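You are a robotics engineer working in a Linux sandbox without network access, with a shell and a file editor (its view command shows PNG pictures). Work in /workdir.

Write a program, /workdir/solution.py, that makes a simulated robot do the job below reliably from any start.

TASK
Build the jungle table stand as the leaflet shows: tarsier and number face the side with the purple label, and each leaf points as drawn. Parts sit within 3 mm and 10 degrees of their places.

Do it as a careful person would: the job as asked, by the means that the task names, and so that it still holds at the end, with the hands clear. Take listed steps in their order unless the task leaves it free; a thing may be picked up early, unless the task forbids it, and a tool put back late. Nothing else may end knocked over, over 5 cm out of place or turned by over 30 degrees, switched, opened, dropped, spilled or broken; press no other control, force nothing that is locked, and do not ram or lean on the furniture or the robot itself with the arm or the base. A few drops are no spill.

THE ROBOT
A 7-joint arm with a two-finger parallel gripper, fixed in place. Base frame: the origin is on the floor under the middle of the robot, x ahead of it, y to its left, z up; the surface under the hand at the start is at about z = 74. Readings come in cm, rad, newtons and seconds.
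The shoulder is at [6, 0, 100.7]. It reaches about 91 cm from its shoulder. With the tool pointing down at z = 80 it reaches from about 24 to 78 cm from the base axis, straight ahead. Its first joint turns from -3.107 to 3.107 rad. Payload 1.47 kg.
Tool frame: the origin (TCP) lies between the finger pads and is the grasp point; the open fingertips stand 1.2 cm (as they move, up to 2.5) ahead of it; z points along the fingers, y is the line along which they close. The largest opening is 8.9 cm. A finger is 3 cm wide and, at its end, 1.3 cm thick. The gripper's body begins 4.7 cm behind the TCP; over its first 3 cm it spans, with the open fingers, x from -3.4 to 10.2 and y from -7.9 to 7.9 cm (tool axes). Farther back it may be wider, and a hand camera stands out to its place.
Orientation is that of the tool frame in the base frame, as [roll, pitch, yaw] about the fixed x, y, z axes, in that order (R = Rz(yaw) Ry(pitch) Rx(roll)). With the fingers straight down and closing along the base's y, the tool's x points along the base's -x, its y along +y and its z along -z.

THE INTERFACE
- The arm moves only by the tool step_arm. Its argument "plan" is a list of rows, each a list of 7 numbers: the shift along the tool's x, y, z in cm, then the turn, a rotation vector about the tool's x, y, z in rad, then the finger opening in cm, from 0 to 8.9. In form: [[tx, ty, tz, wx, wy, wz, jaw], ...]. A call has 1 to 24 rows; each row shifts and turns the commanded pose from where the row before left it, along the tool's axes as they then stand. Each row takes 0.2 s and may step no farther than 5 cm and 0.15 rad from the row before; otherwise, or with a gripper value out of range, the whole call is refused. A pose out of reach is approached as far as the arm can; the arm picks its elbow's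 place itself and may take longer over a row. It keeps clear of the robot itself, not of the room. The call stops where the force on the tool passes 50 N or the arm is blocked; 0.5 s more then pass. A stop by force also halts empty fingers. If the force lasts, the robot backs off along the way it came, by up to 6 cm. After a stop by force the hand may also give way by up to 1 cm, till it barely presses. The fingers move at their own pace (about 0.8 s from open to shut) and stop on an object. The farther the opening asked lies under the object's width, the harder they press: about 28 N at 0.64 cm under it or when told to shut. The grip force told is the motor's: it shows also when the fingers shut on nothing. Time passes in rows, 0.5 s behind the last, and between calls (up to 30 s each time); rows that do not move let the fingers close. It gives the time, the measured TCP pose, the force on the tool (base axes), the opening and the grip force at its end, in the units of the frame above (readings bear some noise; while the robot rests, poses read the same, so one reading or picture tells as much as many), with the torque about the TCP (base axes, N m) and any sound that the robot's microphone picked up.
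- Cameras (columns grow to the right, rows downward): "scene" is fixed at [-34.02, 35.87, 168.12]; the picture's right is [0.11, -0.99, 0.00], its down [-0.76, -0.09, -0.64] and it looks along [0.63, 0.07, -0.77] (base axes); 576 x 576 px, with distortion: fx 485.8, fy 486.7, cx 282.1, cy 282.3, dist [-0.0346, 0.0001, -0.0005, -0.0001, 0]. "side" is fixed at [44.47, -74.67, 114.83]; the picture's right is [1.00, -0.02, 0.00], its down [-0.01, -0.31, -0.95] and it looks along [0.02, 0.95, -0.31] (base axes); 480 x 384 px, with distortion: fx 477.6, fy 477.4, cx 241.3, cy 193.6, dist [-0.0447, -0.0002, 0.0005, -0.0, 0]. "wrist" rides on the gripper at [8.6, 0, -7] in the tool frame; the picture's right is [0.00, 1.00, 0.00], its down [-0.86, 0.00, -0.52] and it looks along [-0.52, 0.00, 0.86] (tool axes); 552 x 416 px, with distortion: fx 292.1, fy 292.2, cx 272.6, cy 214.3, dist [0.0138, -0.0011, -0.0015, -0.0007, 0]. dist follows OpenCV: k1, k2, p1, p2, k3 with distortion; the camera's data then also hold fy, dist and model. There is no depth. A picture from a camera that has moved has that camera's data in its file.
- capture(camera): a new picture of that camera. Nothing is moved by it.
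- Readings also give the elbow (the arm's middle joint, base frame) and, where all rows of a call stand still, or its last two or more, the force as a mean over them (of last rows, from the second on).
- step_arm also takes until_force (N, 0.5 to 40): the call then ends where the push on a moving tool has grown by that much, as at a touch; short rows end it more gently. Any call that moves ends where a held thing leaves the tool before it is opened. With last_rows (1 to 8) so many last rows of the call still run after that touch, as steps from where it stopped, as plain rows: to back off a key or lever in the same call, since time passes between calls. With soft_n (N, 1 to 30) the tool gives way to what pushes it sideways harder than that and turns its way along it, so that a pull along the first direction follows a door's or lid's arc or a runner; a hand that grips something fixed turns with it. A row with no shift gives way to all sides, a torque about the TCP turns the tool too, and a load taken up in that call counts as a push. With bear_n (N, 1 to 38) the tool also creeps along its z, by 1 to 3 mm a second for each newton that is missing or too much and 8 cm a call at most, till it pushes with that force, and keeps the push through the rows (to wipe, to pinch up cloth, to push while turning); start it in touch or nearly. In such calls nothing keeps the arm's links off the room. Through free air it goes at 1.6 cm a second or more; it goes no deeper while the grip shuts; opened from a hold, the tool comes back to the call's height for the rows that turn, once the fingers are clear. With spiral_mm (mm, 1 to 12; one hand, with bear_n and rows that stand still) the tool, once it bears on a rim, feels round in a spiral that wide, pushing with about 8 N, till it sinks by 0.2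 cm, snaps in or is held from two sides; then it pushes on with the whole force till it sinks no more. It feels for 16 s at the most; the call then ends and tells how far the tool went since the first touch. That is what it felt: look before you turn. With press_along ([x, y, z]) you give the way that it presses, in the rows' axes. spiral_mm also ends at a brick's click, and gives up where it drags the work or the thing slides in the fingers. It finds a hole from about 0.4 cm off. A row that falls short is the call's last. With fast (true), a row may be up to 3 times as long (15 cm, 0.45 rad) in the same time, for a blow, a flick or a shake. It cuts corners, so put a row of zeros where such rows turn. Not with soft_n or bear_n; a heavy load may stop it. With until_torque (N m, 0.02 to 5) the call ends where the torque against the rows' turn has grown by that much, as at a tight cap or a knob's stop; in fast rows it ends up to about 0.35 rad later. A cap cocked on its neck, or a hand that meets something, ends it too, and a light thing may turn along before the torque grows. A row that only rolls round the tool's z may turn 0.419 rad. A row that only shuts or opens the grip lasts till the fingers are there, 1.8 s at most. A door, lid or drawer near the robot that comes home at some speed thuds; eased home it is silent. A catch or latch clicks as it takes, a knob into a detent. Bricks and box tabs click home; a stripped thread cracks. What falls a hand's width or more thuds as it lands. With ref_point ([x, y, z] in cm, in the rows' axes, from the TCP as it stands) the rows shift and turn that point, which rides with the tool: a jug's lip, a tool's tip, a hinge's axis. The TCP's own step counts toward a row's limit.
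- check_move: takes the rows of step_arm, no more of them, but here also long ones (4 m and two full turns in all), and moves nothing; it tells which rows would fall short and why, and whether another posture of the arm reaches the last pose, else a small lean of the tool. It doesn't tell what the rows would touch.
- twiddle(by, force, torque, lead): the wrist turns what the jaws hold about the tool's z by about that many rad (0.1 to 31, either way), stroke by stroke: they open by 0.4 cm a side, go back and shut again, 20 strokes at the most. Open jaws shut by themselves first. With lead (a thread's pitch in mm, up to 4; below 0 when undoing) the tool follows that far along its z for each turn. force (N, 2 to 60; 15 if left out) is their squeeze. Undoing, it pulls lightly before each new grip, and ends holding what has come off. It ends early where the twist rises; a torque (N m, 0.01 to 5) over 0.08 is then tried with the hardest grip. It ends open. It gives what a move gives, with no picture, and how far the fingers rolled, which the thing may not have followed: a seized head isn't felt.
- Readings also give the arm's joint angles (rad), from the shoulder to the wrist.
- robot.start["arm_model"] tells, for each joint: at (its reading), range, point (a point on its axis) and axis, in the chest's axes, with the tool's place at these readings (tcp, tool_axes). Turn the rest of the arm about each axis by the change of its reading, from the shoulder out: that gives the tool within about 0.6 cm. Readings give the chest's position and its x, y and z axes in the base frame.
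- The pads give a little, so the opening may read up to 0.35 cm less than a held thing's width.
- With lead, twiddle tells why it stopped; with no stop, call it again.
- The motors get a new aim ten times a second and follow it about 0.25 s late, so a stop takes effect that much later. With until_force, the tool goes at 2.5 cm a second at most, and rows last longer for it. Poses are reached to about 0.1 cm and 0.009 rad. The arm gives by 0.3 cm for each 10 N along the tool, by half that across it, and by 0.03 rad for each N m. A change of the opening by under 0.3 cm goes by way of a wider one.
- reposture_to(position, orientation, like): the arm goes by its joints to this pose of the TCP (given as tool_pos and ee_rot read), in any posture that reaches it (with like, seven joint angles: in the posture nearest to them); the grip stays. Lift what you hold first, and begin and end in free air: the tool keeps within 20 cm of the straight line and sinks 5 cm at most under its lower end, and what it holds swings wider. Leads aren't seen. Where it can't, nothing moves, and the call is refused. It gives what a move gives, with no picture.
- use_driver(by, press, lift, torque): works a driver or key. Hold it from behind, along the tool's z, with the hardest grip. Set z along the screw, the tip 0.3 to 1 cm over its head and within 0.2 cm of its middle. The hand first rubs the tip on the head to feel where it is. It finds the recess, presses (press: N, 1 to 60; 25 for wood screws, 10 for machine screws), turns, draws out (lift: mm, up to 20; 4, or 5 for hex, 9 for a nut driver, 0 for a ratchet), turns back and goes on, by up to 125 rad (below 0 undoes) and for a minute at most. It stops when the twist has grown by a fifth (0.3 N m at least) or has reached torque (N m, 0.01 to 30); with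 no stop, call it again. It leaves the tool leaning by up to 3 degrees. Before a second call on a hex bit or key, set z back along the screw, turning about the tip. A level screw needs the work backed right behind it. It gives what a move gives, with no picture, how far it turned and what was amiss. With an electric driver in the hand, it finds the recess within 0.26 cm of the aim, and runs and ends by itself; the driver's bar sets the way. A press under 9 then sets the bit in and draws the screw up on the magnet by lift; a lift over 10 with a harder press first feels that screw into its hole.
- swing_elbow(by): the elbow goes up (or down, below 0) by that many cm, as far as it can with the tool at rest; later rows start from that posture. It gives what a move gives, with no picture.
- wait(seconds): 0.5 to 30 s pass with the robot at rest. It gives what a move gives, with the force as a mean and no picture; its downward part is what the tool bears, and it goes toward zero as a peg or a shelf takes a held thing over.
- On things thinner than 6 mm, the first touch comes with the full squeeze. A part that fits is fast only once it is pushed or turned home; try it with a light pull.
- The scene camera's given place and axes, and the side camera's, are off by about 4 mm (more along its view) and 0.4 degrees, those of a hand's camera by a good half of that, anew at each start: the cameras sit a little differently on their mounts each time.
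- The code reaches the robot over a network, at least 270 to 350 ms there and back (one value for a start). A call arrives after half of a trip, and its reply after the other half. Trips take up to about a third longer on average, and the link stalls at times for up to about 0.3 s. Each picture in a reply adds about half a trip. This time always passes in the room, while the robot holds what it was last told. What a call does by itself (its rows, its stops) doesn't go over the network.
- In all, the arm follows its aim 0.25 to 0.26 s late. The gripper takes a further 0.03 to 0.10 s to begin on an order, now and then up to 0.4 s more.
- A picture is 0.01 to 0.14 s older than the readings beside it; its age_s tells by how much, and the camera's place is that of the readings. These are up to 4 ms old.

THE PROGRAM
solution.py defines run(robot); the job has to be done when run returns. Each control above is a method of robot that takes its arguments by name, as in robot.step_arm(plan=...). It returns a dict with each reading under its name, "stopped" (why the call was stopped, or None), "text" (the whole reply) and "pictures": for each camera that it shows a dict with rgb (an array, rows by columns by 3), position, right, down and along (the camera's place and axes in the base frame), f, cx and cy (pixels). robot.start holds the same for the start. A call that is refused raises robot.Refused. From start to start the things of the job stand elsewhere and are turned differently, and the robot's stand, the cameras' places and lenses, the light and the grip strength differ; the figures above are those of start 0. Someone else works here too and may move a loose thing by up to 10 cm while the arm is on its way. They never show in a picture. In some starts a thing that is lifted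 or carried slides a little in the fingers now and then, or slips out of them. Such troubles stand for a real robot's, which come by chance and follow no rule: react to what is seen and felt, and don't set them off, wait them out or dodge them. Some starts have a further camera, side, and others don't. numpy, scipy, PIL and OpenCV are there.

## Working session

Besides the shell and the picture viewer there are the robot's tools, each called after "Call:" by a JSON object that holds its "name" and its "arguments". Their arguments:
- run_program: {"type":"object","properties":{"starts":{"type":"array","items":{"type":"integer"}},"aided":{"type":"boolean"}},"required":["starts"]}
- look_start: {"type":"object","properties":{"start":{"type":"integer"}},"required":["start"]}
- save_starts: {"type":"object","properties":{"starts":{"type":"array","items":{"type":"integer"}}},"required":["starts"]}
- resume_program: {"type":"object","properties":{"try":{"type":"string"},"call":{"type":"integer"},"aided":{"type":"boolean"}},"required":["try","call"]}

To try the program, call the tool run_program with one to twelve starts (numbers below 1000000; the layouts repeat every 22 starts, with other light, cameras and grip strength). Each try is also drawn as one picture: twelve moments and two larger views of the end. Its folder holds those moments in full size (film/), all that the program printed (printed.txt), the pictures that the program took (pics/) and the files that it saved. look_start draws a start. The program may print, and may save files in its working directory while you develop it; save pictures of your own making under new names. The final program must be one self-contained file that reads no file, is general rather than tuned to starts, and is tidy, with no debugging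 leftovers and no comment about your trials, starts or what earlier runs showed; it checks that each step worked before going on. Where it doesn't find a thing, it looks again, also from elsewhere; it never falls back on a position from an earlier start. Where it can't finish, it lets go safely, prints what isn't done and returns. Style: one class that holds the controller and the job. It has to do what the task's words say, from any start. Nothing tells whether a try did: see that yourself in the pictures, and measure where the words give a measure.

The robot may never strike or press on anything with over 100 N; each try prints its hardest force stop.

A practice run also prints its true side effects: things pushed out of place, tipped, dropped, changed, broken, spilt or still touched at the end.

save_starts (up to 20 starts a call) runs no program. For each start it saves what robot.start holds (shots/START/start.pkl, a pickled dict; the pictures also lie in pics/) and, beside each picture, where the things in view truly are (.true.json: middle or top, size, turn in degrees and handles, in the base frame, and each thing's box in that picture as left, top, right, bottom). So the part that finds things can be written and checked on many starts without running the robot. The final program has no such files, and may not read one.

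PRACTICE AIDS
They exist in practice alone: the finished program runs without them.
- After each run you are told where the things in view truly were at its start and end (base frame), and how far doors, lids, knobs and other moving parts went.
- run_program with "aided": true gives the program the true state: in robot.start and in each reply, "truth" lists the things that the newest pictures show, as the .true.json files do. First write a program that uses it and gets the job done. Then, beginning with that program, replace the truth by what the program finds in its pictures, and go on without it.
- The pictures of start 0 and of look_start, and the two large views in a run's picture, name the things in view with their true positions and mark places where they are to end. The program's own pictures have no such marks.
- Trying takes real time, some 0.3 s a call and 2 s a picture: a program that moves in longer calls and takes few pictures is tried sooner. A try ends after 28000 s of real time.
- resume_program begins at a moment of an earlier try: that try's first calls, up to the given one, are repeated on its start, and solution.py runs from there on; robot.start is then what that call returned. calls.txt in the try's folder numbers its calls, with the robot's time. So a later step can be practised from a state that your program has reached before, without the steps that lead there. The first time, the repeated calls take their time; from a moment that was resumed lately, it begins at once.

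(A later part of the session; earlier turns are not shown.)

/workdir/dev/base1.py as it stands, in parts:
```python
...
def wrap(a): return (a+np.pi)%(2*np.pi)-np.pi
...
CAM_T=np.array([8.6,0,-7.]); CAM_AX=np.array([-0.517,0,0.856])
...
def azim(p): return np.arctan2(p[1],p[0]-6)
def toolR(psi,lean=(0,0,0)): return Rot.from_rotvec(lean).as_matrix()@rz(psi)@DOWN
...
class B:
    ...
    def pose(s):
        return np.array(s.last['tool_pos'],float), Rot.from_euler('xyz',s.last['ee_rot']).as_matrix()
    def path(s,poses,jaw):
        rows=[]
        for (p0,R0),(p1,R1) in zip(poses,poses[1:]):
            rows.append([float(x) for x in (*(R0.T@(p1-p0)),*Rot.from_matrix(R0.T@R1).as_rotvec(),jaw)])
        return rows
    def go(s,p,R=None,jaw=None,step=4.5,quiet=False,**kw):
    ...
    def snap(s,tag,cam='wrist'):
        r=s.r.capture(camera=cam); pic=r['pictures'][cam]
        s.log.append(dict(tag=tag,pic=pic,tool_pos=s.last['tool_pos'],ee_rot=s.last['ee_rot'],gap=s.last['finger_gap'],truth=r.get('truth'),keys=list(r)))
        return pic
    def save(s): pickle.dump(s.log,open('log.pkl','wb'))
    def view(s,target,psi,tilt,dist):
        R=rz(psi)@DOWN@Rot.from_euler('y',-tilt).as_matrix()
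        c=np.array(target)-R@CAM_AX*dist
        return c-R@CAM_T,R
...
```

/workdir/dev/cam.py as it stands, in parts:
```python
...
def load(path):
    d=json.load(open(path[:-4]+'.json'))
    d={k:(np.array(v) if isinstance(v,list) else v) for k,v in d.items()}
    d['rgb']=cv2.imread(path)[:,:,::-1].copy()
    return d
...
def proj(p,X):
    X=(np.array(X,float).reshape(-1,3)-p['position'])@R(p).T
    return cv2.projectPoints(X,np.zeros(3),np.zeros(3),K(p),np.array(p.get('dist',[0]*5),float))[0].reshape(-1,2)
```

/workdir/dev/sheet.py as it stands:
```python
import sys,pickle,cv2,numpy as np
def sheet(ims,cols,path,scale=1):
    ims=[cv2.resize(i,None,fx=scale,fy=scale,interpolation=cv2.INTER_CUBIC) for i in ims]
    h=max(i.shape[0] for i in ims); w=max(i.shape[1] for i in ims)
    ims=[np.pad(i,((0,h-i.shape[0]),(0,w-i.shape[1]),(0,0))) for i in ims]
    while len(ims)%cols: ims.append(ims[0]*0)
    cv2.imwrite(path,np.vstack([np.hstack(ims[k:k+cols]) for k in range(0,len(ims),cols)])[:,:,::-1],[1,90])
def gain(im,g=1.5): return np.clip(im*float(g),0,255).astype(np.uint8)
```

Call:
{"name": "run_program", "arguments": {"starts": [1], "aided": true}}

```text
start 1: the program ran to its end; ended at 168 s after 72 calls; force stops 0; side effects: jungle stump is still touched; picture: runs/009_start1/film.png
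truly, at the start (base frame, cm): marble plinth middle [40.6, -4.5, 75.8], turned -3.0 degrees; bamboo cane middle [60.5, 37.4, 77.9], turned -93.0 degrees; bamboo cane middle [65.1, -5.9, 77.9], turned 87.0 degrees; bamboo cane middle [54.8, 39.5, 77.9], turned 5.0 degrees; bamboo cane middle [52.2, -20.0, 77.9], turned 137.0 degrees; bamboo cane middle [49.8, -15.0, 77.9], turned -68.0 degrees; bamboo leaf middle [51.2, 24.2, 76.0], turned -117.0 degrees; bamboo leaf middle [42.0, 24.7, 75.9], turned -90.0 degrees; bamboo leaf middle [34.0, 24.7, 75.9], turned -90.0 degrees; leaf crown middle [48.5, 9.0, 77.6], turned -154.0 degrees; number sign middle [69.4, -24.9, 77.8], turned -32.0 degrees; tree stump middle [51.1, -35.0, 76.4], turned 159.0 degrees; tarsier body middle [69.5, -48.0, 76.8], turned -87.0 degrees; tarsier head middle [59.4, -18.6, 76.4], turned -14.0 degrees; tarsier ear middle [71.2, -13.8, 75.5], turned -116.0 degrees; tarsier ear middle [45.6, -19.5, 75.5], turned -5.0 degrees
truly, at the end (base frame, cm): marble plinth middle [40.4, -4.7, 75.8], turned -3.0 degrees; bamboo cane middle [60.5, 37.4, 77.9], turned -93.0 degrees; bamboo cane middle [65.1, -5.9, 77.9], turned 87.0 degrees; bamboo cane middle [54.8, 39.5, 77.9], turned 5.0 degrees; bamboo cane middle [52.2, -20.0, 77.9], turned 137.0 degrees; bamboo cane middle [49.8, -15.0, 77.9], turned -68.0 degrees; bamboo leaf middle [51.2, 24.2, 76.0], turned -117.0 degrees; bamboo leaf middle [42.0, 24.7, 75.9], turned -90.0 degrees; bamboo leaf middle [34.0, 24.7, 75.9], turned -90.0 degrees; leaf crown middle [48.5, 9.0, 77.6], turned -154.0 degrees; number sign middle [69.4, -24.9, 77.8], turned -32.0 degrees; tree stump middle [41.2, -3.6, 81.1], turned -179.0 degrees; tarsier body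 middle [69.5, -48.0, 76.8], turned -87.0 degrees; tarsier head middle [59.4, -18.6, 76.4], turned -14.0 degrees; tarsier ear middle [71.2, -13.8, 75.5], turned -116.0 degrees; tarsier ear middle [45.6, -19.5, 75.5], turned -5.0 degrees
```

```bash
cd /workdir; cat $(ls -d runs/* | tail -1)/out.txt
```

```text
A (0, 0, 0) 3.3 [0.14 0.03 0.17] -3.0 [1.0, 0.2, -0.2]  ['chest axes: [[1.0, 0.0, 0.0], [0.0, 1.0, 0.0], [0.0, 0.0, 1.0]]']
A (0.15, 0, 0) 3.3 [0.14 0.04 0.11] -3.0 [-1.2, 0.7, 2.1]  ['chest axes: [[1.0, 0.0, 0.0001], [0.0, 1.0, 0.0], [-0.0001, 0.0, 1.0]]']
A (0, -0.15, 0) 3.3 [ 0.08 -0.02  1.28] -2.9 [0.8, 1.9, 5.5]  ['chest axes: [[1.0, 0.0, 0.0001], [0.0, 1.0, 0.0], [-0.0001, 0.0, 1.0]]']
A (0.15, 0.15, 0) 3.3 [0.11 0.09 0.71] -3.0 [2.3, -1.7, 1.6]  ['chest axes: [[1.0, 0.0, 0.0], [0.0, 1.0, 0.0], [0.0, 0.0, 1.0]]']
A (0, 0, 7) 3.3 [0.16 0.04 1.28] 4.0 [0.5, 0.7, 5.6]  ['chest axes: [[1.0, 0.0, 0.0001], [0.0, 1.0, 0.0], [-0.0001, 0.0, 1.0]]']
A (-0.3, 0, 0) 3.3 [-0.16 -0.03  1.48] -2.8 [-0.8, 0.7, 6.3]  ['chest axes: [[1.0, 0.0, 0.0001], [0.0, 1.0, 0.0], [-0.0001, 0.0, 1.0]]']
A (0.25, -0.25, 4) 3.4 [ 0.26 -0.23  1.5 ] 0.6 [-0.4, 0.6, 6.0]  ['chest axes: [[1.0, 0.0, 0.0001], [0.0, 1.0, 0.0], [-0.0001, 0.0, 1.0]]']
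[('marble plinth', [40.6, -4.5, 75.8], -3.0, 0), ('tree stump', [40.6, -3.6, 81.0], -179.0, 1)]
B (0, 0, 0) 8.6 [0.03 0.09 0.09] -3.6 [-1.4, 1.5, 1.6] stopped in row 6: it sank and bears again, or is h ['chest position: [-0.02, 0.01, 100.71]', 'chest axes: [[1.0, 0.0, 0.0001], [0.0, 1.0, 0.0], [-0.0001, 0.0, 1.0]]']
B (0.15, 0, 0) 2.7 [0.16 0.06 0.51] -3.2 [-0.6, -0.1, 0.2] stopped in row 6: it sank and bears again, or is h ['chest position: [-0.01, -0.0, 100.71]', 'chest axes: [[1.0, 0.0, 0.0], [0.0, 1.0, 0.0], [0.0, 0.0, 1.0]]']
B (0, -0.15, 0) 4.5 [0.03 0.13 0.1 ] -2.9 [0.6, 0.8, 0.6] stopped in row 6: it sank and bears again, or is h ['chest position: [-0.01, -0.0, 100.71]', 'chest axes: [[1.0, 0.0, 0.0], [0.0, 1.0, 0.0], [0.0, 0.0, 1.0]]']
B (0.15, 0.15, 0) 7.1 [ 0.04 -0.04  0.12] -2.6 [-0.5, -0.6, 0.1] stopped in row 6: it sank and bears again, or is h ['chest position: [-0.01, -0.0, 100.71]', 'chest axes: [[1.0, 0.0, 0.0], [0.0, 1.0, 0.0], [0.0, 0.0, 1.0]]']
B (0, 0, 7) 6.2 [ 0.01 -0.08  1.29] 3.3 [0.4, -0.3, 0.5] stopped in row 6: it sank and bears again, or is h ['chest position: [-0.01, -0.0, 100.71]', 'chest axes: [[1.0, 0.0, 0.0], [0.0, 1.0, 0.0], [0.0, 0.0, 1.0]]']
B (-0.3, 0, 0) 5.0 [-0.01 -0.05  0.12] -3.0 [0.4, -0.4, 1.2] stopped in row 6: it sank and bears again, or is h ['chest position: [-0.01, -0.0, 100.71]', 'chest axes: [[1.0, 0.0, 0.0], [0.0, 1.0, 0.0], [0.0, 0.0, 1.0]]']
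B (0.25, -0.25, 4) 6.8 [ 0.14 -0.09  0.83] -1.1 [0.7, -0.3, 0.5] stopped in row 6: it sank and bears again, or is h ['chest position: [-0.01, -0.0, 100.71]', 'chest axes: [[1.0, 0.0, 0.0], [0.0, 1.0, 0.0], [0.0, 0.0, 1.0]]']
[('marble plinth', [40.4, -4.7, 75.8], -3.0, 0), ('tree stump', [40.7, -3.5, 80.6], 179.0, 9)]
C (0, 0, 0) 4.7 [ 0.01 -0.08  0.12] -2.9 [1.4, -0.6, 1.4] stopped in row 19: the force on the tool changed b []
C (0.15, 0, 0) 3.0 [ 0.15 -0.01  1.35] -3.0 [-0.8, -0.6, 0.0] stopped in row 11: the force on the tool changed b []
C (0, -0.15, 0) 4.7 [ 0.04 -0.12  0.09] -3.0 [-1.2, -1.2, 7.1]  []
C (0.15, 0.15, 0) 2.7 [0.12 0.19 1.51] -3.0 [-0.8, 0.4, 0.3] stopped in row 9: the force on the tool changed by []
C (0, 0, 7) 3.0 [ 0.03 -0.06  1.31] 4.0 [1.0, 0.3, 0.1] stopped in row 11: the force on the tool changed b []
C (-0.3, 0, 0) 4.7 [ 0.01 -0.06  0.11] -2.9 [-3.1, -0.9, 7.8]  []
C (0.25, -0.25, 4) 3.4 [ 0.47 -0.17  1.34] 1.0 [-0.1, 0.2, 1.3] stopped in row 13: the force on the tool changed b []
[('marble plinth', [40.4, -4.7, 75.8], -3.0, 0), ('tree stump', [41.2, -3.6, 81.1], -179.0, 14)]
```

```bash
cd /workdir
cat dev/base1.py > solution.py; cat >> solution.py <<'E'
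def run(robot):
    b=B(robot)
    T=robot.start['truth']
    want={40.6:['tarsier head','tree stump','leaf crown','bamboo cane','bamboo leaf','tarsier ear','flower'],40.7:['tarsier head','tarsier body','number sign','tarsier ear'],46.4:['tarsier body','number sign','tarsier head','bamboo leaf','leaf crown']}
    pl=[t for t in T if t['name']=='marble plinth'][0]
    if pl['centre'][0]==40.6: T=T+[dict(name='flower',centre=[37,-20,75.3],yaw=0,tilt=0,size=[3,3,2.6])]
    b.go([35,0,105],toolR(0),quiet=True)
    done=set()
    for t in T:
        if t['name'] not in want[pl['centre'][0]]: continue
        c=np.array(t['centre'])
        if not 28<np.hypot(c[0]-6,c[1])<68: continue
        for k in range(4):
            psi=np.radians(t['yaw']+90*k); u=np.array([np.cos(psi),np.sin(psi)])
            if (t['name'],k) in done or abs(wrap(psi-azim(c)))>2.7: continue
            if any(np.linalg.norm(np.array(o['centre'][:2])-c[:2]-u*s)<6 and o['size'][2]>4.5 for o in T if o is not t for s in (6,10,14,18)): continue
            p,R=b.view(c,psi,np.radians(-33),14)
            cam=p+R@CAM_T
            if cam[0]>66 and cam[1]>-5 or np.hypot(cam[0]-6,cam[1])>66 or np.hypot(cam[0]-6,cam[1])<24: continue
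            p0,_=b.pose(); b.go([p0[0],p0[1],97],quiet=True)
            try:
                b.last=robot.reposture_to(position=[p[0],p[1],97],orientation=list(Rot.from_matrix(toolR(psi)).as_euler('xyz')),like=[azim(p),0,0,2,0,1.3,-wrap(psi-azim(p))])
            except robot.Refused as e: print(e); continue
            b.go([p[0],p[1],97],R,quiet=True)
            b.go(p,R,quiet=True); b.snap((t['name'],k,t)); done.add((t['name'],k))
            b.go([p[0],p[1],97],quiet=True)
    print(sorted(done)); b.save()
E
```

```text
(no output)
```

Call:
{"name": "run_program", "arguments": {"starts": [1,10,4], "aided": true}}

```text
start 1: the program ran to its end; ended at 216 s after 109 calls; force stops 0; side effects: none; picture: runs/010_start1/film.png
truly, at the start (base frame, cm): marble plinth middle [40.6, -4.5, 75.8], turned -3.0 degrees; bamboo cane middle [60.5, 37.4, 77.9], turned -93.0 degrees; bamboo cane middle [65.1, -5.9, 77.9], turned 87.0 degrees; bamboo cane middle [54.8, 39.5, 77.9], turned 5.0 degrees; bamboo cane middle [52.2, -20.0, 77.9], turned 137.0 degrees; bamboo cane middle [49.8, -15.0, 77.9], turned -68.0 degrees; bamboo leaf middle [51.2, 24.2, 76.0], turned -117.0 degrees; bamboo leaf middle [42.0, 24.7, 75.9], turned -90.0 degrees; bamboo leaf middle [34.0, 24.7, 75.9], turned -90.0 degrees; leaf crown middle [48.5, 9.0, 77.6], turned -154.0 degrees; number sign middle [69.4, -24.9, 77.8], turned -32.0 degrees; tree stump middle [51.1, -35.0, 76.4], turned 159.0 degrees; tarsier body middle [69.5, -48.0, 76.8], turned -87.0 degrees; tarsier head middle [59.4, -18.6, 76.4], turned -14.0 degrees; tarsier ear middle [71.2, -13.8, 75.5], turned -116.0 degrees; tarsier ear middle [45.6, -19.5, 75.5], turned -5.0 degrees
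truly, at the end (base frame, cm): marble plinth middle [40.6, -4.5, 75.8], turned -3.0 degrees; bamboo cane middle [60.5, 37.4, 77.9], turned -93.0 degrees; bamboo cane middle [65.1, -5.9, 77.9], turned 87.0 degrees; bamboo cane middle [54.8, 39.5, 77.9], turned 5.0 degrees; bamboo cane middle [52.2, -20.0, 77.9], turned 137.0 degrees; bamboo cane middle [49.7, -14.9, 77.9], turned -67.0 degrees; bamboo leaf middle [51.2, 24.2, 76.0], turned -117.0 degrees; bamboo leaf middle [42.0, 24.7, 75.9], turned -90.0 degrees; bamboo leaf middle [34.0, 24.7, 75.9], turned -90.0 degrees; leaf crown middle [48.5, 9.0, 77.6], turned -154.0 degrees; number sign middle [69.4, -24.9, 77.8], turned -32.0 degrees; tree stump middle [51.1, -35.0, 76.4], turned 159.0 degrees; tarsier body middle [69.5, -48.0, 76.8], turned -87.0 degrees; tarsier head middle [59.4, -18.6, 76.4], turned -14.0 degrees; tarsier ear middle [71.2, -13.8, 75.5], turned -116.0 degrees; tarsier ear middle [45.6, -19.5, 75.5], turned -5.0 degrees
[('bamboo cane', 0), ('bamboo cane', 1), ('bamboo cane', 2), ('bamboo cane', 3), ('bamboo leaf', 0), ('bamboo leaf', 1), ('bamboo leaf', 2), ('bamboo leaf', 3), ('flower', 1), ('flower', 2), ('flower', 3), ('leaf crown', 1), ('leaf crown', 2), ('leaf crown', 3), ('tarsier ear', 3), ('tarsier head', 3), ('tree stump', 1), ('tree stump', 2)]

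start 10: the program ran to its end; ended at 103 s after 55 calls; force stops 0; side effects: none; picture: runs/010_start10/film.png
truly, at the start (base frame, cm): marble plinth middle [40.7, 1.8, 75.8], turned -117.0 degrees; bamboo cane middle [55.2, 34.7, 78.4], turned -177.0 degrees; bamboo cane middle [46.6, 26.4, 78.4], turned 34.0 degrees; bamboo cane middle [55.5, 11.5, 77.9], turned -40.0 degrees; bamboo cane middle [65.4, 10.1, 77.9], turned -173.0 degrees; bamboo cane middle [36.6, 30.2, 78.4], turned -20.0 degrees; bamboo leaf middle [50.0, 34.7, 75.9], turned -90.0 degrees; bamboo leaf middle [41.5, 35.3, 75.1], turned 178.0 degrees; bamboo leaf middle [54.1, 49.3, 74.6], turned 26.0 degrees; leaf crown middle [27.6, 25.1, 77.1], turned 38.0 degrees; number sign middle [52.6, -34.4, 78.3], turned 56.0 degrees; tree stump middle [56.3, -7.1, 75.9], turned 161.0 degrees; tarsier body middle [33.5, -32.6, 77.3], turned 58.0 degrees; tarsier head middle [43.5, -42.0, 76.4], turned 55.0 degrees; tarsier ear middle [65.8, -5.5, 75.5], turned -51.0 degrees; tarsier ear middle [35.9, -15.7, 76.0], turned -5.0 degrees
truly, at the end (base frame, cm): marble plinth middle [40.7, 1.8, 75.8], turned -117.0 degrees; bamboo cane middle [55.2, 34.7, 78.4], turned -177.0 degrees; bamboo cane middle [46.6, 26.4, 78.4], turned 34.0 degrees; bamboo cane middle [55.5, 11.5, 77.9], turned -40.0 degrees; bamboo cane middle [65.4, 10.1, 77.9], turned -173.0 degrees; bamboo cane middle [36.6, 30.2, 78.4], turned -20.0 degrees; bamboo leaf middle [50.0, 34.7, 75.9], turned -90.0 degrees; bamboo leaf middle [41.5, 35.3, 75.1], turned 178.0 degrees; bamboo leaf middle [54.1, 49.3, 74.6], turned 26.0 degrees; leaf crown middle [27.6, 25.1, 77.1], turned 38.0 degrees; number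 sign middle [52.6, -34.4, 78.3], turned 56.0 degrees; tree stump middle [56.3, -7.1, 75.9], turned 161.0 degrees; tarsier body middle [33.5, -32.6, 77.3], turned 58.0 degrees; tarsier head middle [43.5, -42.0, 76.4], turned 55.0 degrees; tarsier ear middle [65.8, -5.5, 75.5], turned -51.0 degrees; tarsier ear middle [35.9, -15.7, 76.0], turned -5.0 degrees
[('number sign', 0), ('number sign', 3), ('tarsier body', 0), ('tarsier body', 2), ('tarsier ear', 0), ('tarsier ear', 1), ('tarsier ear', 3), ('tarsier head', 2), ('tarsier head', 3)]

start 4: the program ran to its end; ended at 165 s after 85 calls; force stops 1, the hardest at 50 N; side effects: none; picture: runs/010_start4/film.png
truly, at the start (base frame, cm): marble plinth middle [46.4, -2.1, 75.8], turned -88.0 degrees; bamboo cane middle [42.8, 35.0, 78.4], turned -8.0 degrees; bamboo cane middle [62.7, 48.3, 77.9], turned -49.0 degrees; bamboo cane middle [39.2, 22.7, 78.4], turned -135.0 degrees; bamboo cane middle [48.8, 35.3, 78.4], turned -96.0 degrees; bamboo cane middle [26.6, 14.3, 77.9], turned -25.0 degrees; bamboo leaf middle [47.2, 22.9, 75.1], turned -144.0 degrees; bamboo leaf middle [59.0, 3.8, 74.6], turned -84.0 degrees; bamboo leaf middle [34.0, 29.7, 75.9], turned -90.0 degrees; leaf crown middle [32.7, 5.9, 77.1], turned 84.0 degrees; number sign middle [42.2, -35.1, 78.3], turned -91.0 degrees; tree stump middle [70.7, -21.2, 75.9], turned 80.0 degrees; tarsier body middle [34.0, -8.6, 76.8], turned 19.0 degrees; tarsier head middle [58.8, -7.0, 76.4], turned 141.0 degrees; tarsier ear middle [36.8, -14.9, 75.5], turned 154.0 degrees; tarsier ear middle [50.0, -25.6, 76.0], turned -30.0 degrees
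truly, at the end (base frame, cm): marble plinth middle [46.4, -2.1, 75.8], turned -88.0 degrees; bamboo cane middle [42.8, 35.0, 78.4], turned -8.0 degrees; bamboo cane middle [62.7, 48.3, 77.9], turned -49.0 degrees; bamboo cane middle [38.4, 22.0, 78.4], turned -137.0 degrees; bamboo cane middle [48.8, 35.3, 78.4], turned -96.0 degrees; bamboo cane middle [26.6, 14.3, 77.9], turned -25.0 degrees; bamboo leaf middle [47.2, 22.9, 75.1], turned -144.0 degrees; bamboo leaf middle [59.0, 3.8, 74.6], turned -84.0 degrees; bamboo leaf middle [34.0, 29.7, 75.9], turned -90.0 degrees; leaf crown middle [32.7, 5.9, 77.1], turned 84.0 degrees; number sign middle [42.2, -35.1, 78.3], turned -91.0 degrees; tree stump middle [70.7, -21.2, 75.9], turned 80.0 degrees; tarsier body middle [34.0, -8.6, 76.8], turned 19.0 degrees; tarsier head middle [58.8, -7.0, 76.4], turned 141.0 degrees; tarsier ear middle [36.8, -14.9, 75.5], turned 154.0 degrees; tarsier ear middle [50.0, -25.6, 76.0], turned -30.0 degrees
[('bamboo leaf', 1), ('bamboo leaf', 2), ('bamboo leaf', 3), ('number sign', 0), ('number sign', 1), ('number sign', 2), ('number sign', 3), ('tarsier body', 0), ('tarsier body', 2), ('tarsier body', 3), ('tarsier head', 0), ('tarsier head', 1), ('tarsier head', 2), ('tarsier head', 3)]
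```

```bash
cd /workdir; cat > dev/t2.py <<'E'
import sys; sys.path.insert(0,'dev')
from sheet import *; from cam import *
from scipy.spatial.transform import Rotation as Rot
S={s:pickle.load(open(f'runs/010_start{s}/log.pkl','rb')) for s in (1,10,4)}
def ortho(l,half=4.2,n=420):
    name,k,t=l['tag']; p=l['pic']; c=np.array(t['centre']); psi=np.radians(t['yaw']+90*k)
    right=np.array([-np.sin(psi),np.cos(psi),0]); z0=c[2]-t['size'][2]/2
    a=(np.arange(n)-n/2+.5)*2*half/n
    U,V=np.meshgrid(a,a[::-1]+half-0.4)
    X=np.array([c[0],c[1],z0])+U[...,None]*right+V[...,None]*[0,0,1]
    uv=proj(p,X).reshape(n,n,2).astype(np.float32)
    im=cv2.remap(p['rgb'],uv[...,0],uv[...,1],cv2.INTER_CUBIC)
    im=gain(im,min(3,190/np.percentile(im.max(2),90)))
    for i in range(-4,9):
        x=int(round(n/2+i*n/2/half)); y=int(round(n-(i+0.4)*n/2/half))
        for j in range(-4,9):
            y=int(round(n-(j+0.4)*n/2/half)); cv2.circle(im,(x,y),2 if i==0 or j==0 else 1,(0,255,255),-1)
    cv2.putText(im,f'{name} {k}',(4,14),0,.5,(255,255,255))
    return im
def get(s,name,k): return [l for l in S[s] if l['tag'][0].endswith(name) and l['tag'][1]==k][0]
if __name__=='__main__':
    sheet([ortho(get(*a)) for a in [(1,'cane',2),(1,'stump',1),(1,'crown',1),(1,'flower',2),(10,'ear',3),(10,'ear',0),(4,'sign',3),(4,'sign',0),(4,'sign',1),(4,'head',3),(4,'head',0),(4,'head',1)]],4,'v/a.jpg')
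    sheet([ortho(get(*a)) for a in [(4,'body',3),(4,'body',0),(10,'body',2)]]+[ortho(get(1,'leaf',k),5.25) for k in (0,2,3)],3,'v/b.jpg')
E
python3 dev/t2.py
```

```text
(no output)
```

View /workdir/v/a.jpg

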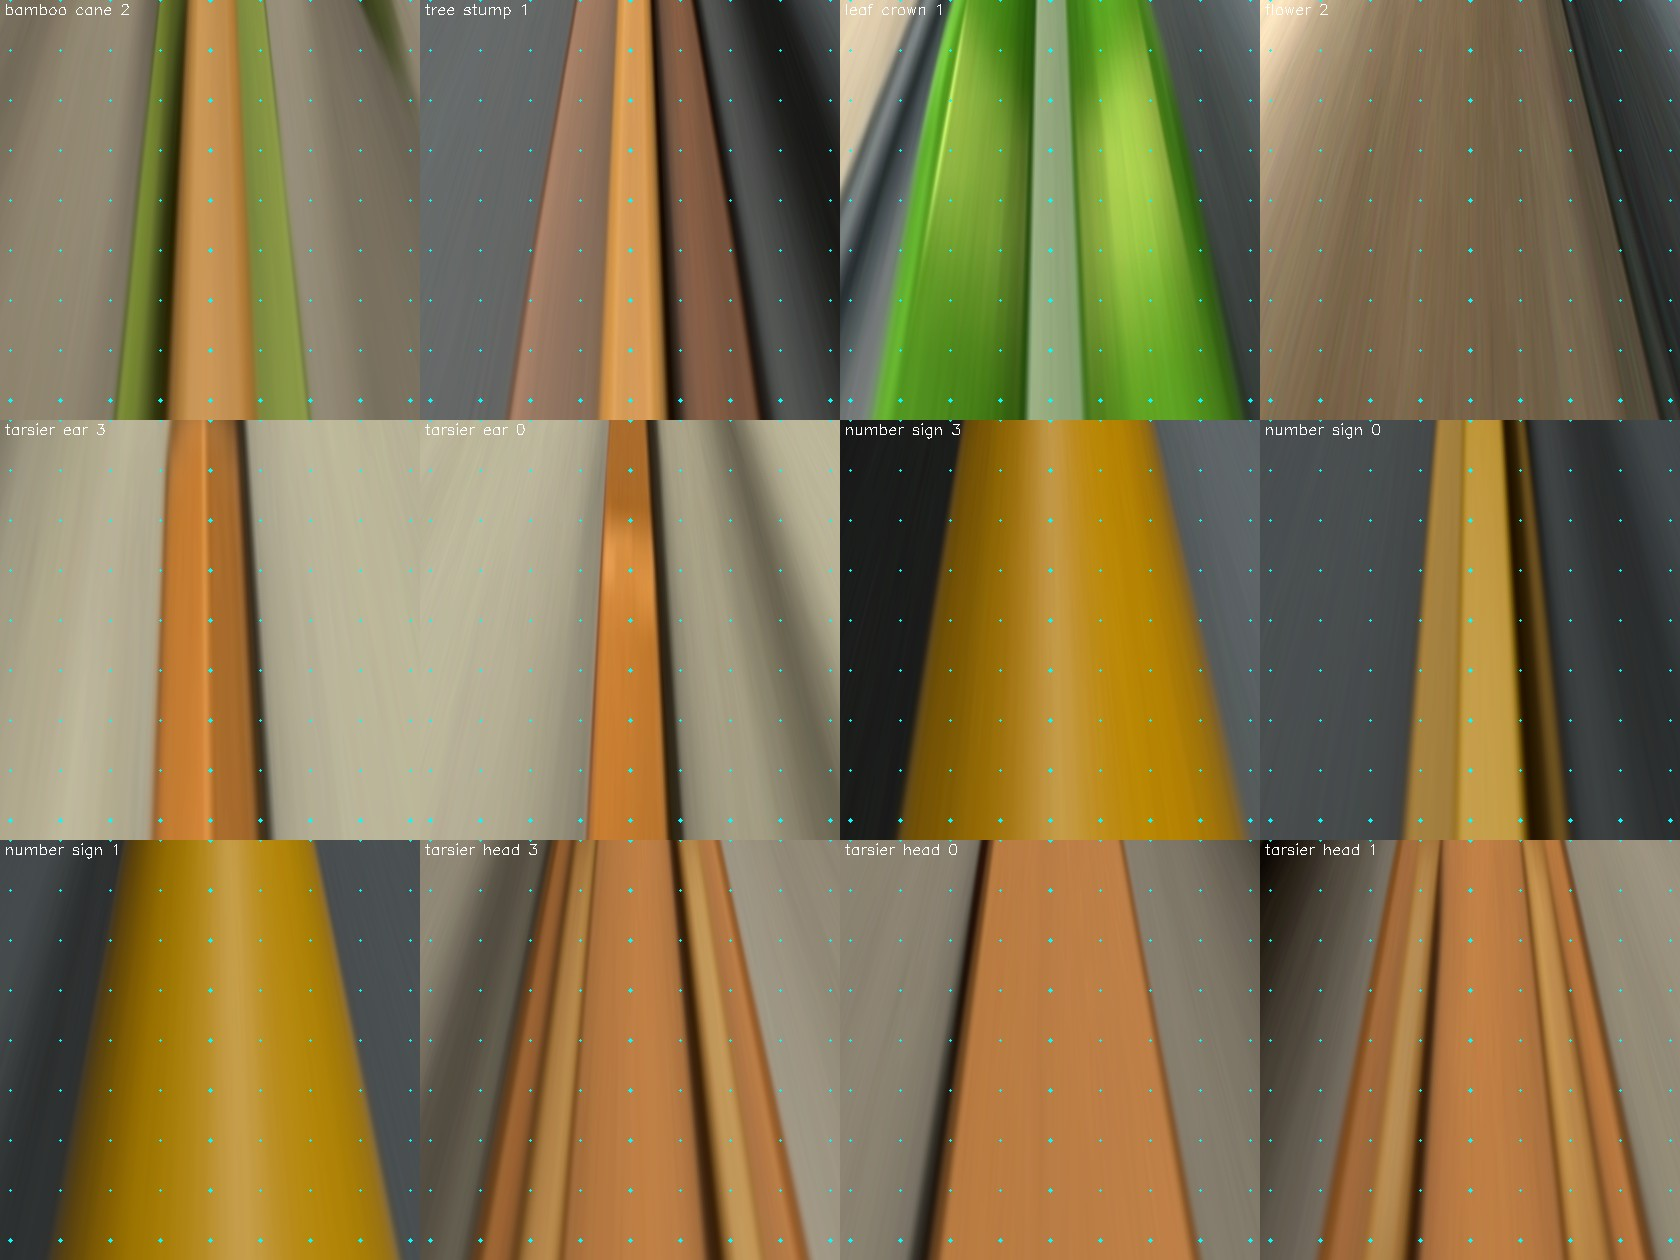

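View /workdir/v/b.jpg

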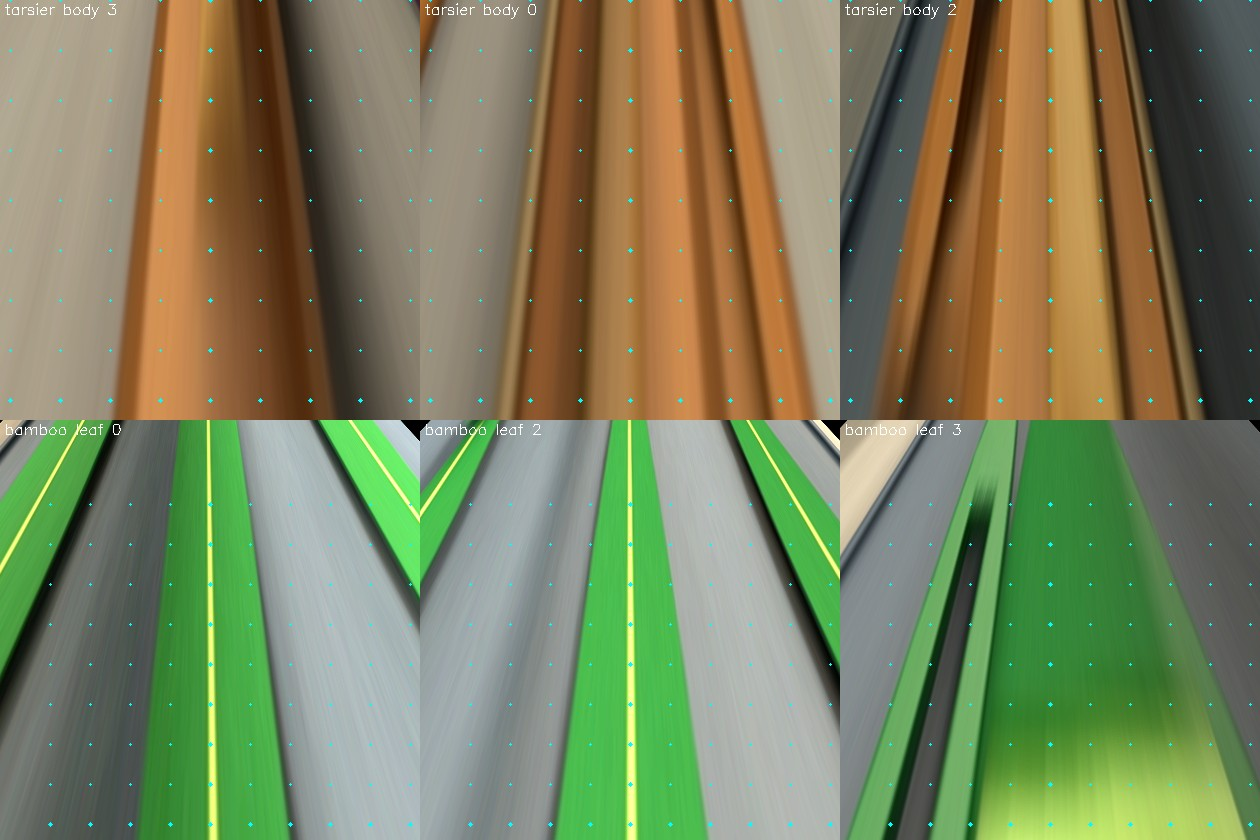

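```bash
cd /workdir; grep -v "step_arm$\|capture$\|reposture_to$" runs/010_start4/calls.txt | cut -c1-250; python3 -c "
import pickle,numpy as np
L=pickle.load(open('runs/010_start4/log.pkl','rb'))
for l in L: print(l['tag'][:2],l['tool_pos'],[t['centre'] for t in l['truth'] if t['name']=='bamboo cane' and abs(t['centre'][0]-39)<2])
" | head -5; sed -i 's/np.radians(-33),14/np.radians(33),14/; s/if cam\[0\]>66/if p[2]<79 or cam[0]>66/' solution.py
```

```text
('bamboo leaf', 1) [44.98, 25.88, 80.99] [[38.5, 22.2, 78.4]]
('bamboo leaf', 2) [44.46, 20.83, 79.43] [[38.5, 22.1, 78.4]]
('bamboo leaf', 3) [37.78, 29.55, 79.32] [[38.4, 22.0, 78.4]]
('number sign', 0) [42.31, -31.24, 81.81] [[38.4, 22.0, 78.4]]
('number sign', 1) [38.4, -35.05, 81.82] [[38.4, 22.0, 78.4]]
```

Call:
{"name": "run_program", "arguments": {"starts": [1,4], "aided": true}}

```text
start 1: the program ran to its end; ended at 198 s after 103 calls; force stops 0; side effects: none; picture: runs/011_start1/film.png
truly, at the start (base frame, cm): marble plinth middle [40.6, -4.5, 75.8], turned -3.0 degrees; bamboo cane middle [60.5, 37.4, 77.9], turned -93.0 degrees; bamboo cane middle [65.1, -5.9, 77.9], turned 87.0 degrees; bamboo cane middle [54.8, 39.5, 77.9], turned 5.0 degrees; bamboo cane middle [52.2, -20.0, 77.9], turned 137.0 degrees; bamboo cane middle [49.8, -15.0, 77.9], turned -68.0 degrees; bamboo leaf middle [51.2, 24.2, 76.0], turned -117.0 degrees; bamboo leaf middle [42.0, 24.7, 75.9], turned -90.0 degrees; bamboo leaf middle [34.0, 24.7, 75.9], turned -90.0 degrees; leaf crown middle [48.5, 9.0, 77.6], turned -154.0 degrees; number sign middle [69.4, -24.9, 77.8], turned -32.0 degrees; tree stump middle [51.1, -35.0, 76.4], turned 159.0 degrees; tarsier body middle [69.5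, -48.0, 76.8], turned -87.0 degrees; tarsier head middle [59.4, -18.6, 76.4], turned -14.0 degrees; tarsier ear middle [71.2, -13.8, 75.5], turned -116.0 degrees; tarsier ear middle [45.6, -19.5, 75.5], turned -5.0 degrees
truly, at the end (base frame, cm): marble plinth middle [40.6, -4.5, 75.8], turned -3.0 degrees; bamboo cane middle [60.5, 37.4, 77.9], turned -93.0 degrees; bamboo cane middle [65.1, -5.9, 77.9], turned 87.0 degrees; bamboo cane middle [54.8, 39.5, 77.9], turned 5.0 degrees; bamboo cane middle [52.2, -20.0, 77.9], turned 137.0 degrees; bamboo cane middle [49.8, -15.0, 77.9], turned -68.0 degrees; bamboo leaf middle [51.2, 24.2, 76.0], turned -117.0 degrees; bamboo leaf middle [42.0, 24.7, 75.9], turned -90.0 degrees; bamboo leaf middle [34.0, 24.7, 75.9], turned -90.0 degrees; leaf crown middle [48.5, 9.0, 77.6], turned -154.0 degrees; number sign middle [69.4, -24.9, 77.8], turned -32.0 degrees; tree stump middle [51.1, -35.0, 76.4], turned 159.0 degrees; tarsier body middle [69.5, -48.0, 76.8], turned -87.0 degrees; tarsier head middle [59.4, -18.6, 76.4], turned -14.0 degrees; tarsier ear middle [71.2, -13.8, 75.5], turned -116.0 degrees; tarsier ear middle [45.6, -19.5, 75.5], turned -5.0 degrees
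[('bamboo cane', 0), ('bamboo cane', 1), ('bamboo cane', 2), ('bamboo cane', 3), ('bamboo leaf', 0), ('bamboo leaf', 1), ('bamboo leaf', 2), ('bamboo leaf', 3), ('flower', 1), ('flower', 2), ('flower', 3), ('leaf crown', 1), ('leaf crown', 2), ('leaf crown', 3), ('tarsier ear', 3), ('tarsier head', 3), ('tree stump', 1)]

start 4: the program ran to its end; ended at 131 s after 73 calls; force stops 0; side effects: none; picture: runs/011_start4/film.png
truly, at the start (base frame, cm): marble plinth middle [46.4, -2.1, 75.8], turned -88.0 degrees; bamboo cane middle [42.8, 35.0, 78.4], turned -8.0 degrees; bamboo cane middle [62.7, 48.3, 77.9], turned -49.0 degrees; bamboo cane middle [39.2, 22.7, 78.4], turned -135.0 degrees; bamboo cane middle [48.8, 35.3, 78.4], turned -96.0 degrees; bamboo cane middle [26.6, 14.3, 77.9], turned -25.0 degrees; bamboo leaf middle [47.2, 22.9, 75.1], turned -144.0 degrees; bamboo leaf middle [59.0, 3.8, 74.6], turned -84.0 degrees; bamboo leaf middle [34.0, 29.7, 75.9], turned -90.0 degrees; leaf crown middle [32.7, 5.9, 77.1], turned 84.0 degrees; number sign middle [42.2, -35.1, 78.3], turned -91.0 degrees; tree stump middle [70.7, -21.2, 75.9], turned 80.0 degrees; tarsier body middle [34.0, -8.6, 76.8], turned 19.0 degrees; tarsier head middle [58.8, -7.0, 76.4], turned 141.0 degrees; tarsier ear middle [36.8, -14.9, 75.5], turned 154.0 degrees; tarsier ear middle [50.0, -25.6, 76.0], turned -30.0 degrees
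truly, at the end (base frame, cm): marble plinth middle [46.4, -2.1, 75.8], turned -88.0 degrees; bamboo cane middle [42.8, 35.0, 78.4], turned -8.0 degrees; bamboo cane middle [62.7, 48.3, 77.9], turned -49.0 degrees; bamboo cane middle [39.2, 22.7, 78.4], turned -135.0 degrees; bamboo cane middle [48.8, 35.3, 78.4], turned -96.0 degrees; bamboo cane middle [26.6, 14.3, 77.9], turned -25.0 degrees; bamboo leaf middle [47.2, 22.9, 75.1], turned -144.0 degrees; bamboo leaf middle [59.0, 3.8, 74.6], turned -84.0 degrees; bamboo leaf middle [34.0, 29.7, 75.9], turned -90.0 degrees; leaf crown middle [32.7, 5.9, 77.1], turned 84.0 degrees; number sign middle [42.2, -35.1, 78.3], turned -91.0 degrees; tree stump middle [70.7, -21.2, 75.9], turned 80.0 degrees; tarsier body middle [34.0, -8.6, 76.8], turned 19.0 degrees; tarsier head middle [58.8, -7.0, 76.4], turned 141.0 degrees; tarsier ear middle [36.8, -14.9, 75.5], turned 154.0 degrees; tarsier ear middle [50.0, -25.6, 76.0], turned -30.0 degrees
[('bamboo leaf', 1), ('bamboo leaf', 2), ('bamboo leaf', 3), ('number sign', 0), ('number sign', 1), ('number sign', 2), ('number sign', 3), ('tarsier body', 0), ('tarsier body', 3), ('tarsier head', 0), ('tarsier head', 1), ('tarsier head', 2)]
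```

```bash
cd /workdir
sed -i "s#S={s:pickle.load(open(f'runs/010_start{s}/log.pkl','rb')) for s in (1,10,4)}#S={s:pickle.load(open(f'runs/011_start{s}/log.pkl','rb')) for s in (1,4)}#; s/(10,'ear',3),(10,'ear',0)/(1,'ear',3),(1,'head',3)/; s/(4,'head',3)/(4,'head',2)/; s/(10,'body',2)/(1,'leaf',1)/" dev/t2.py; python3 dev/t2.py
```

```text
(no output)
```

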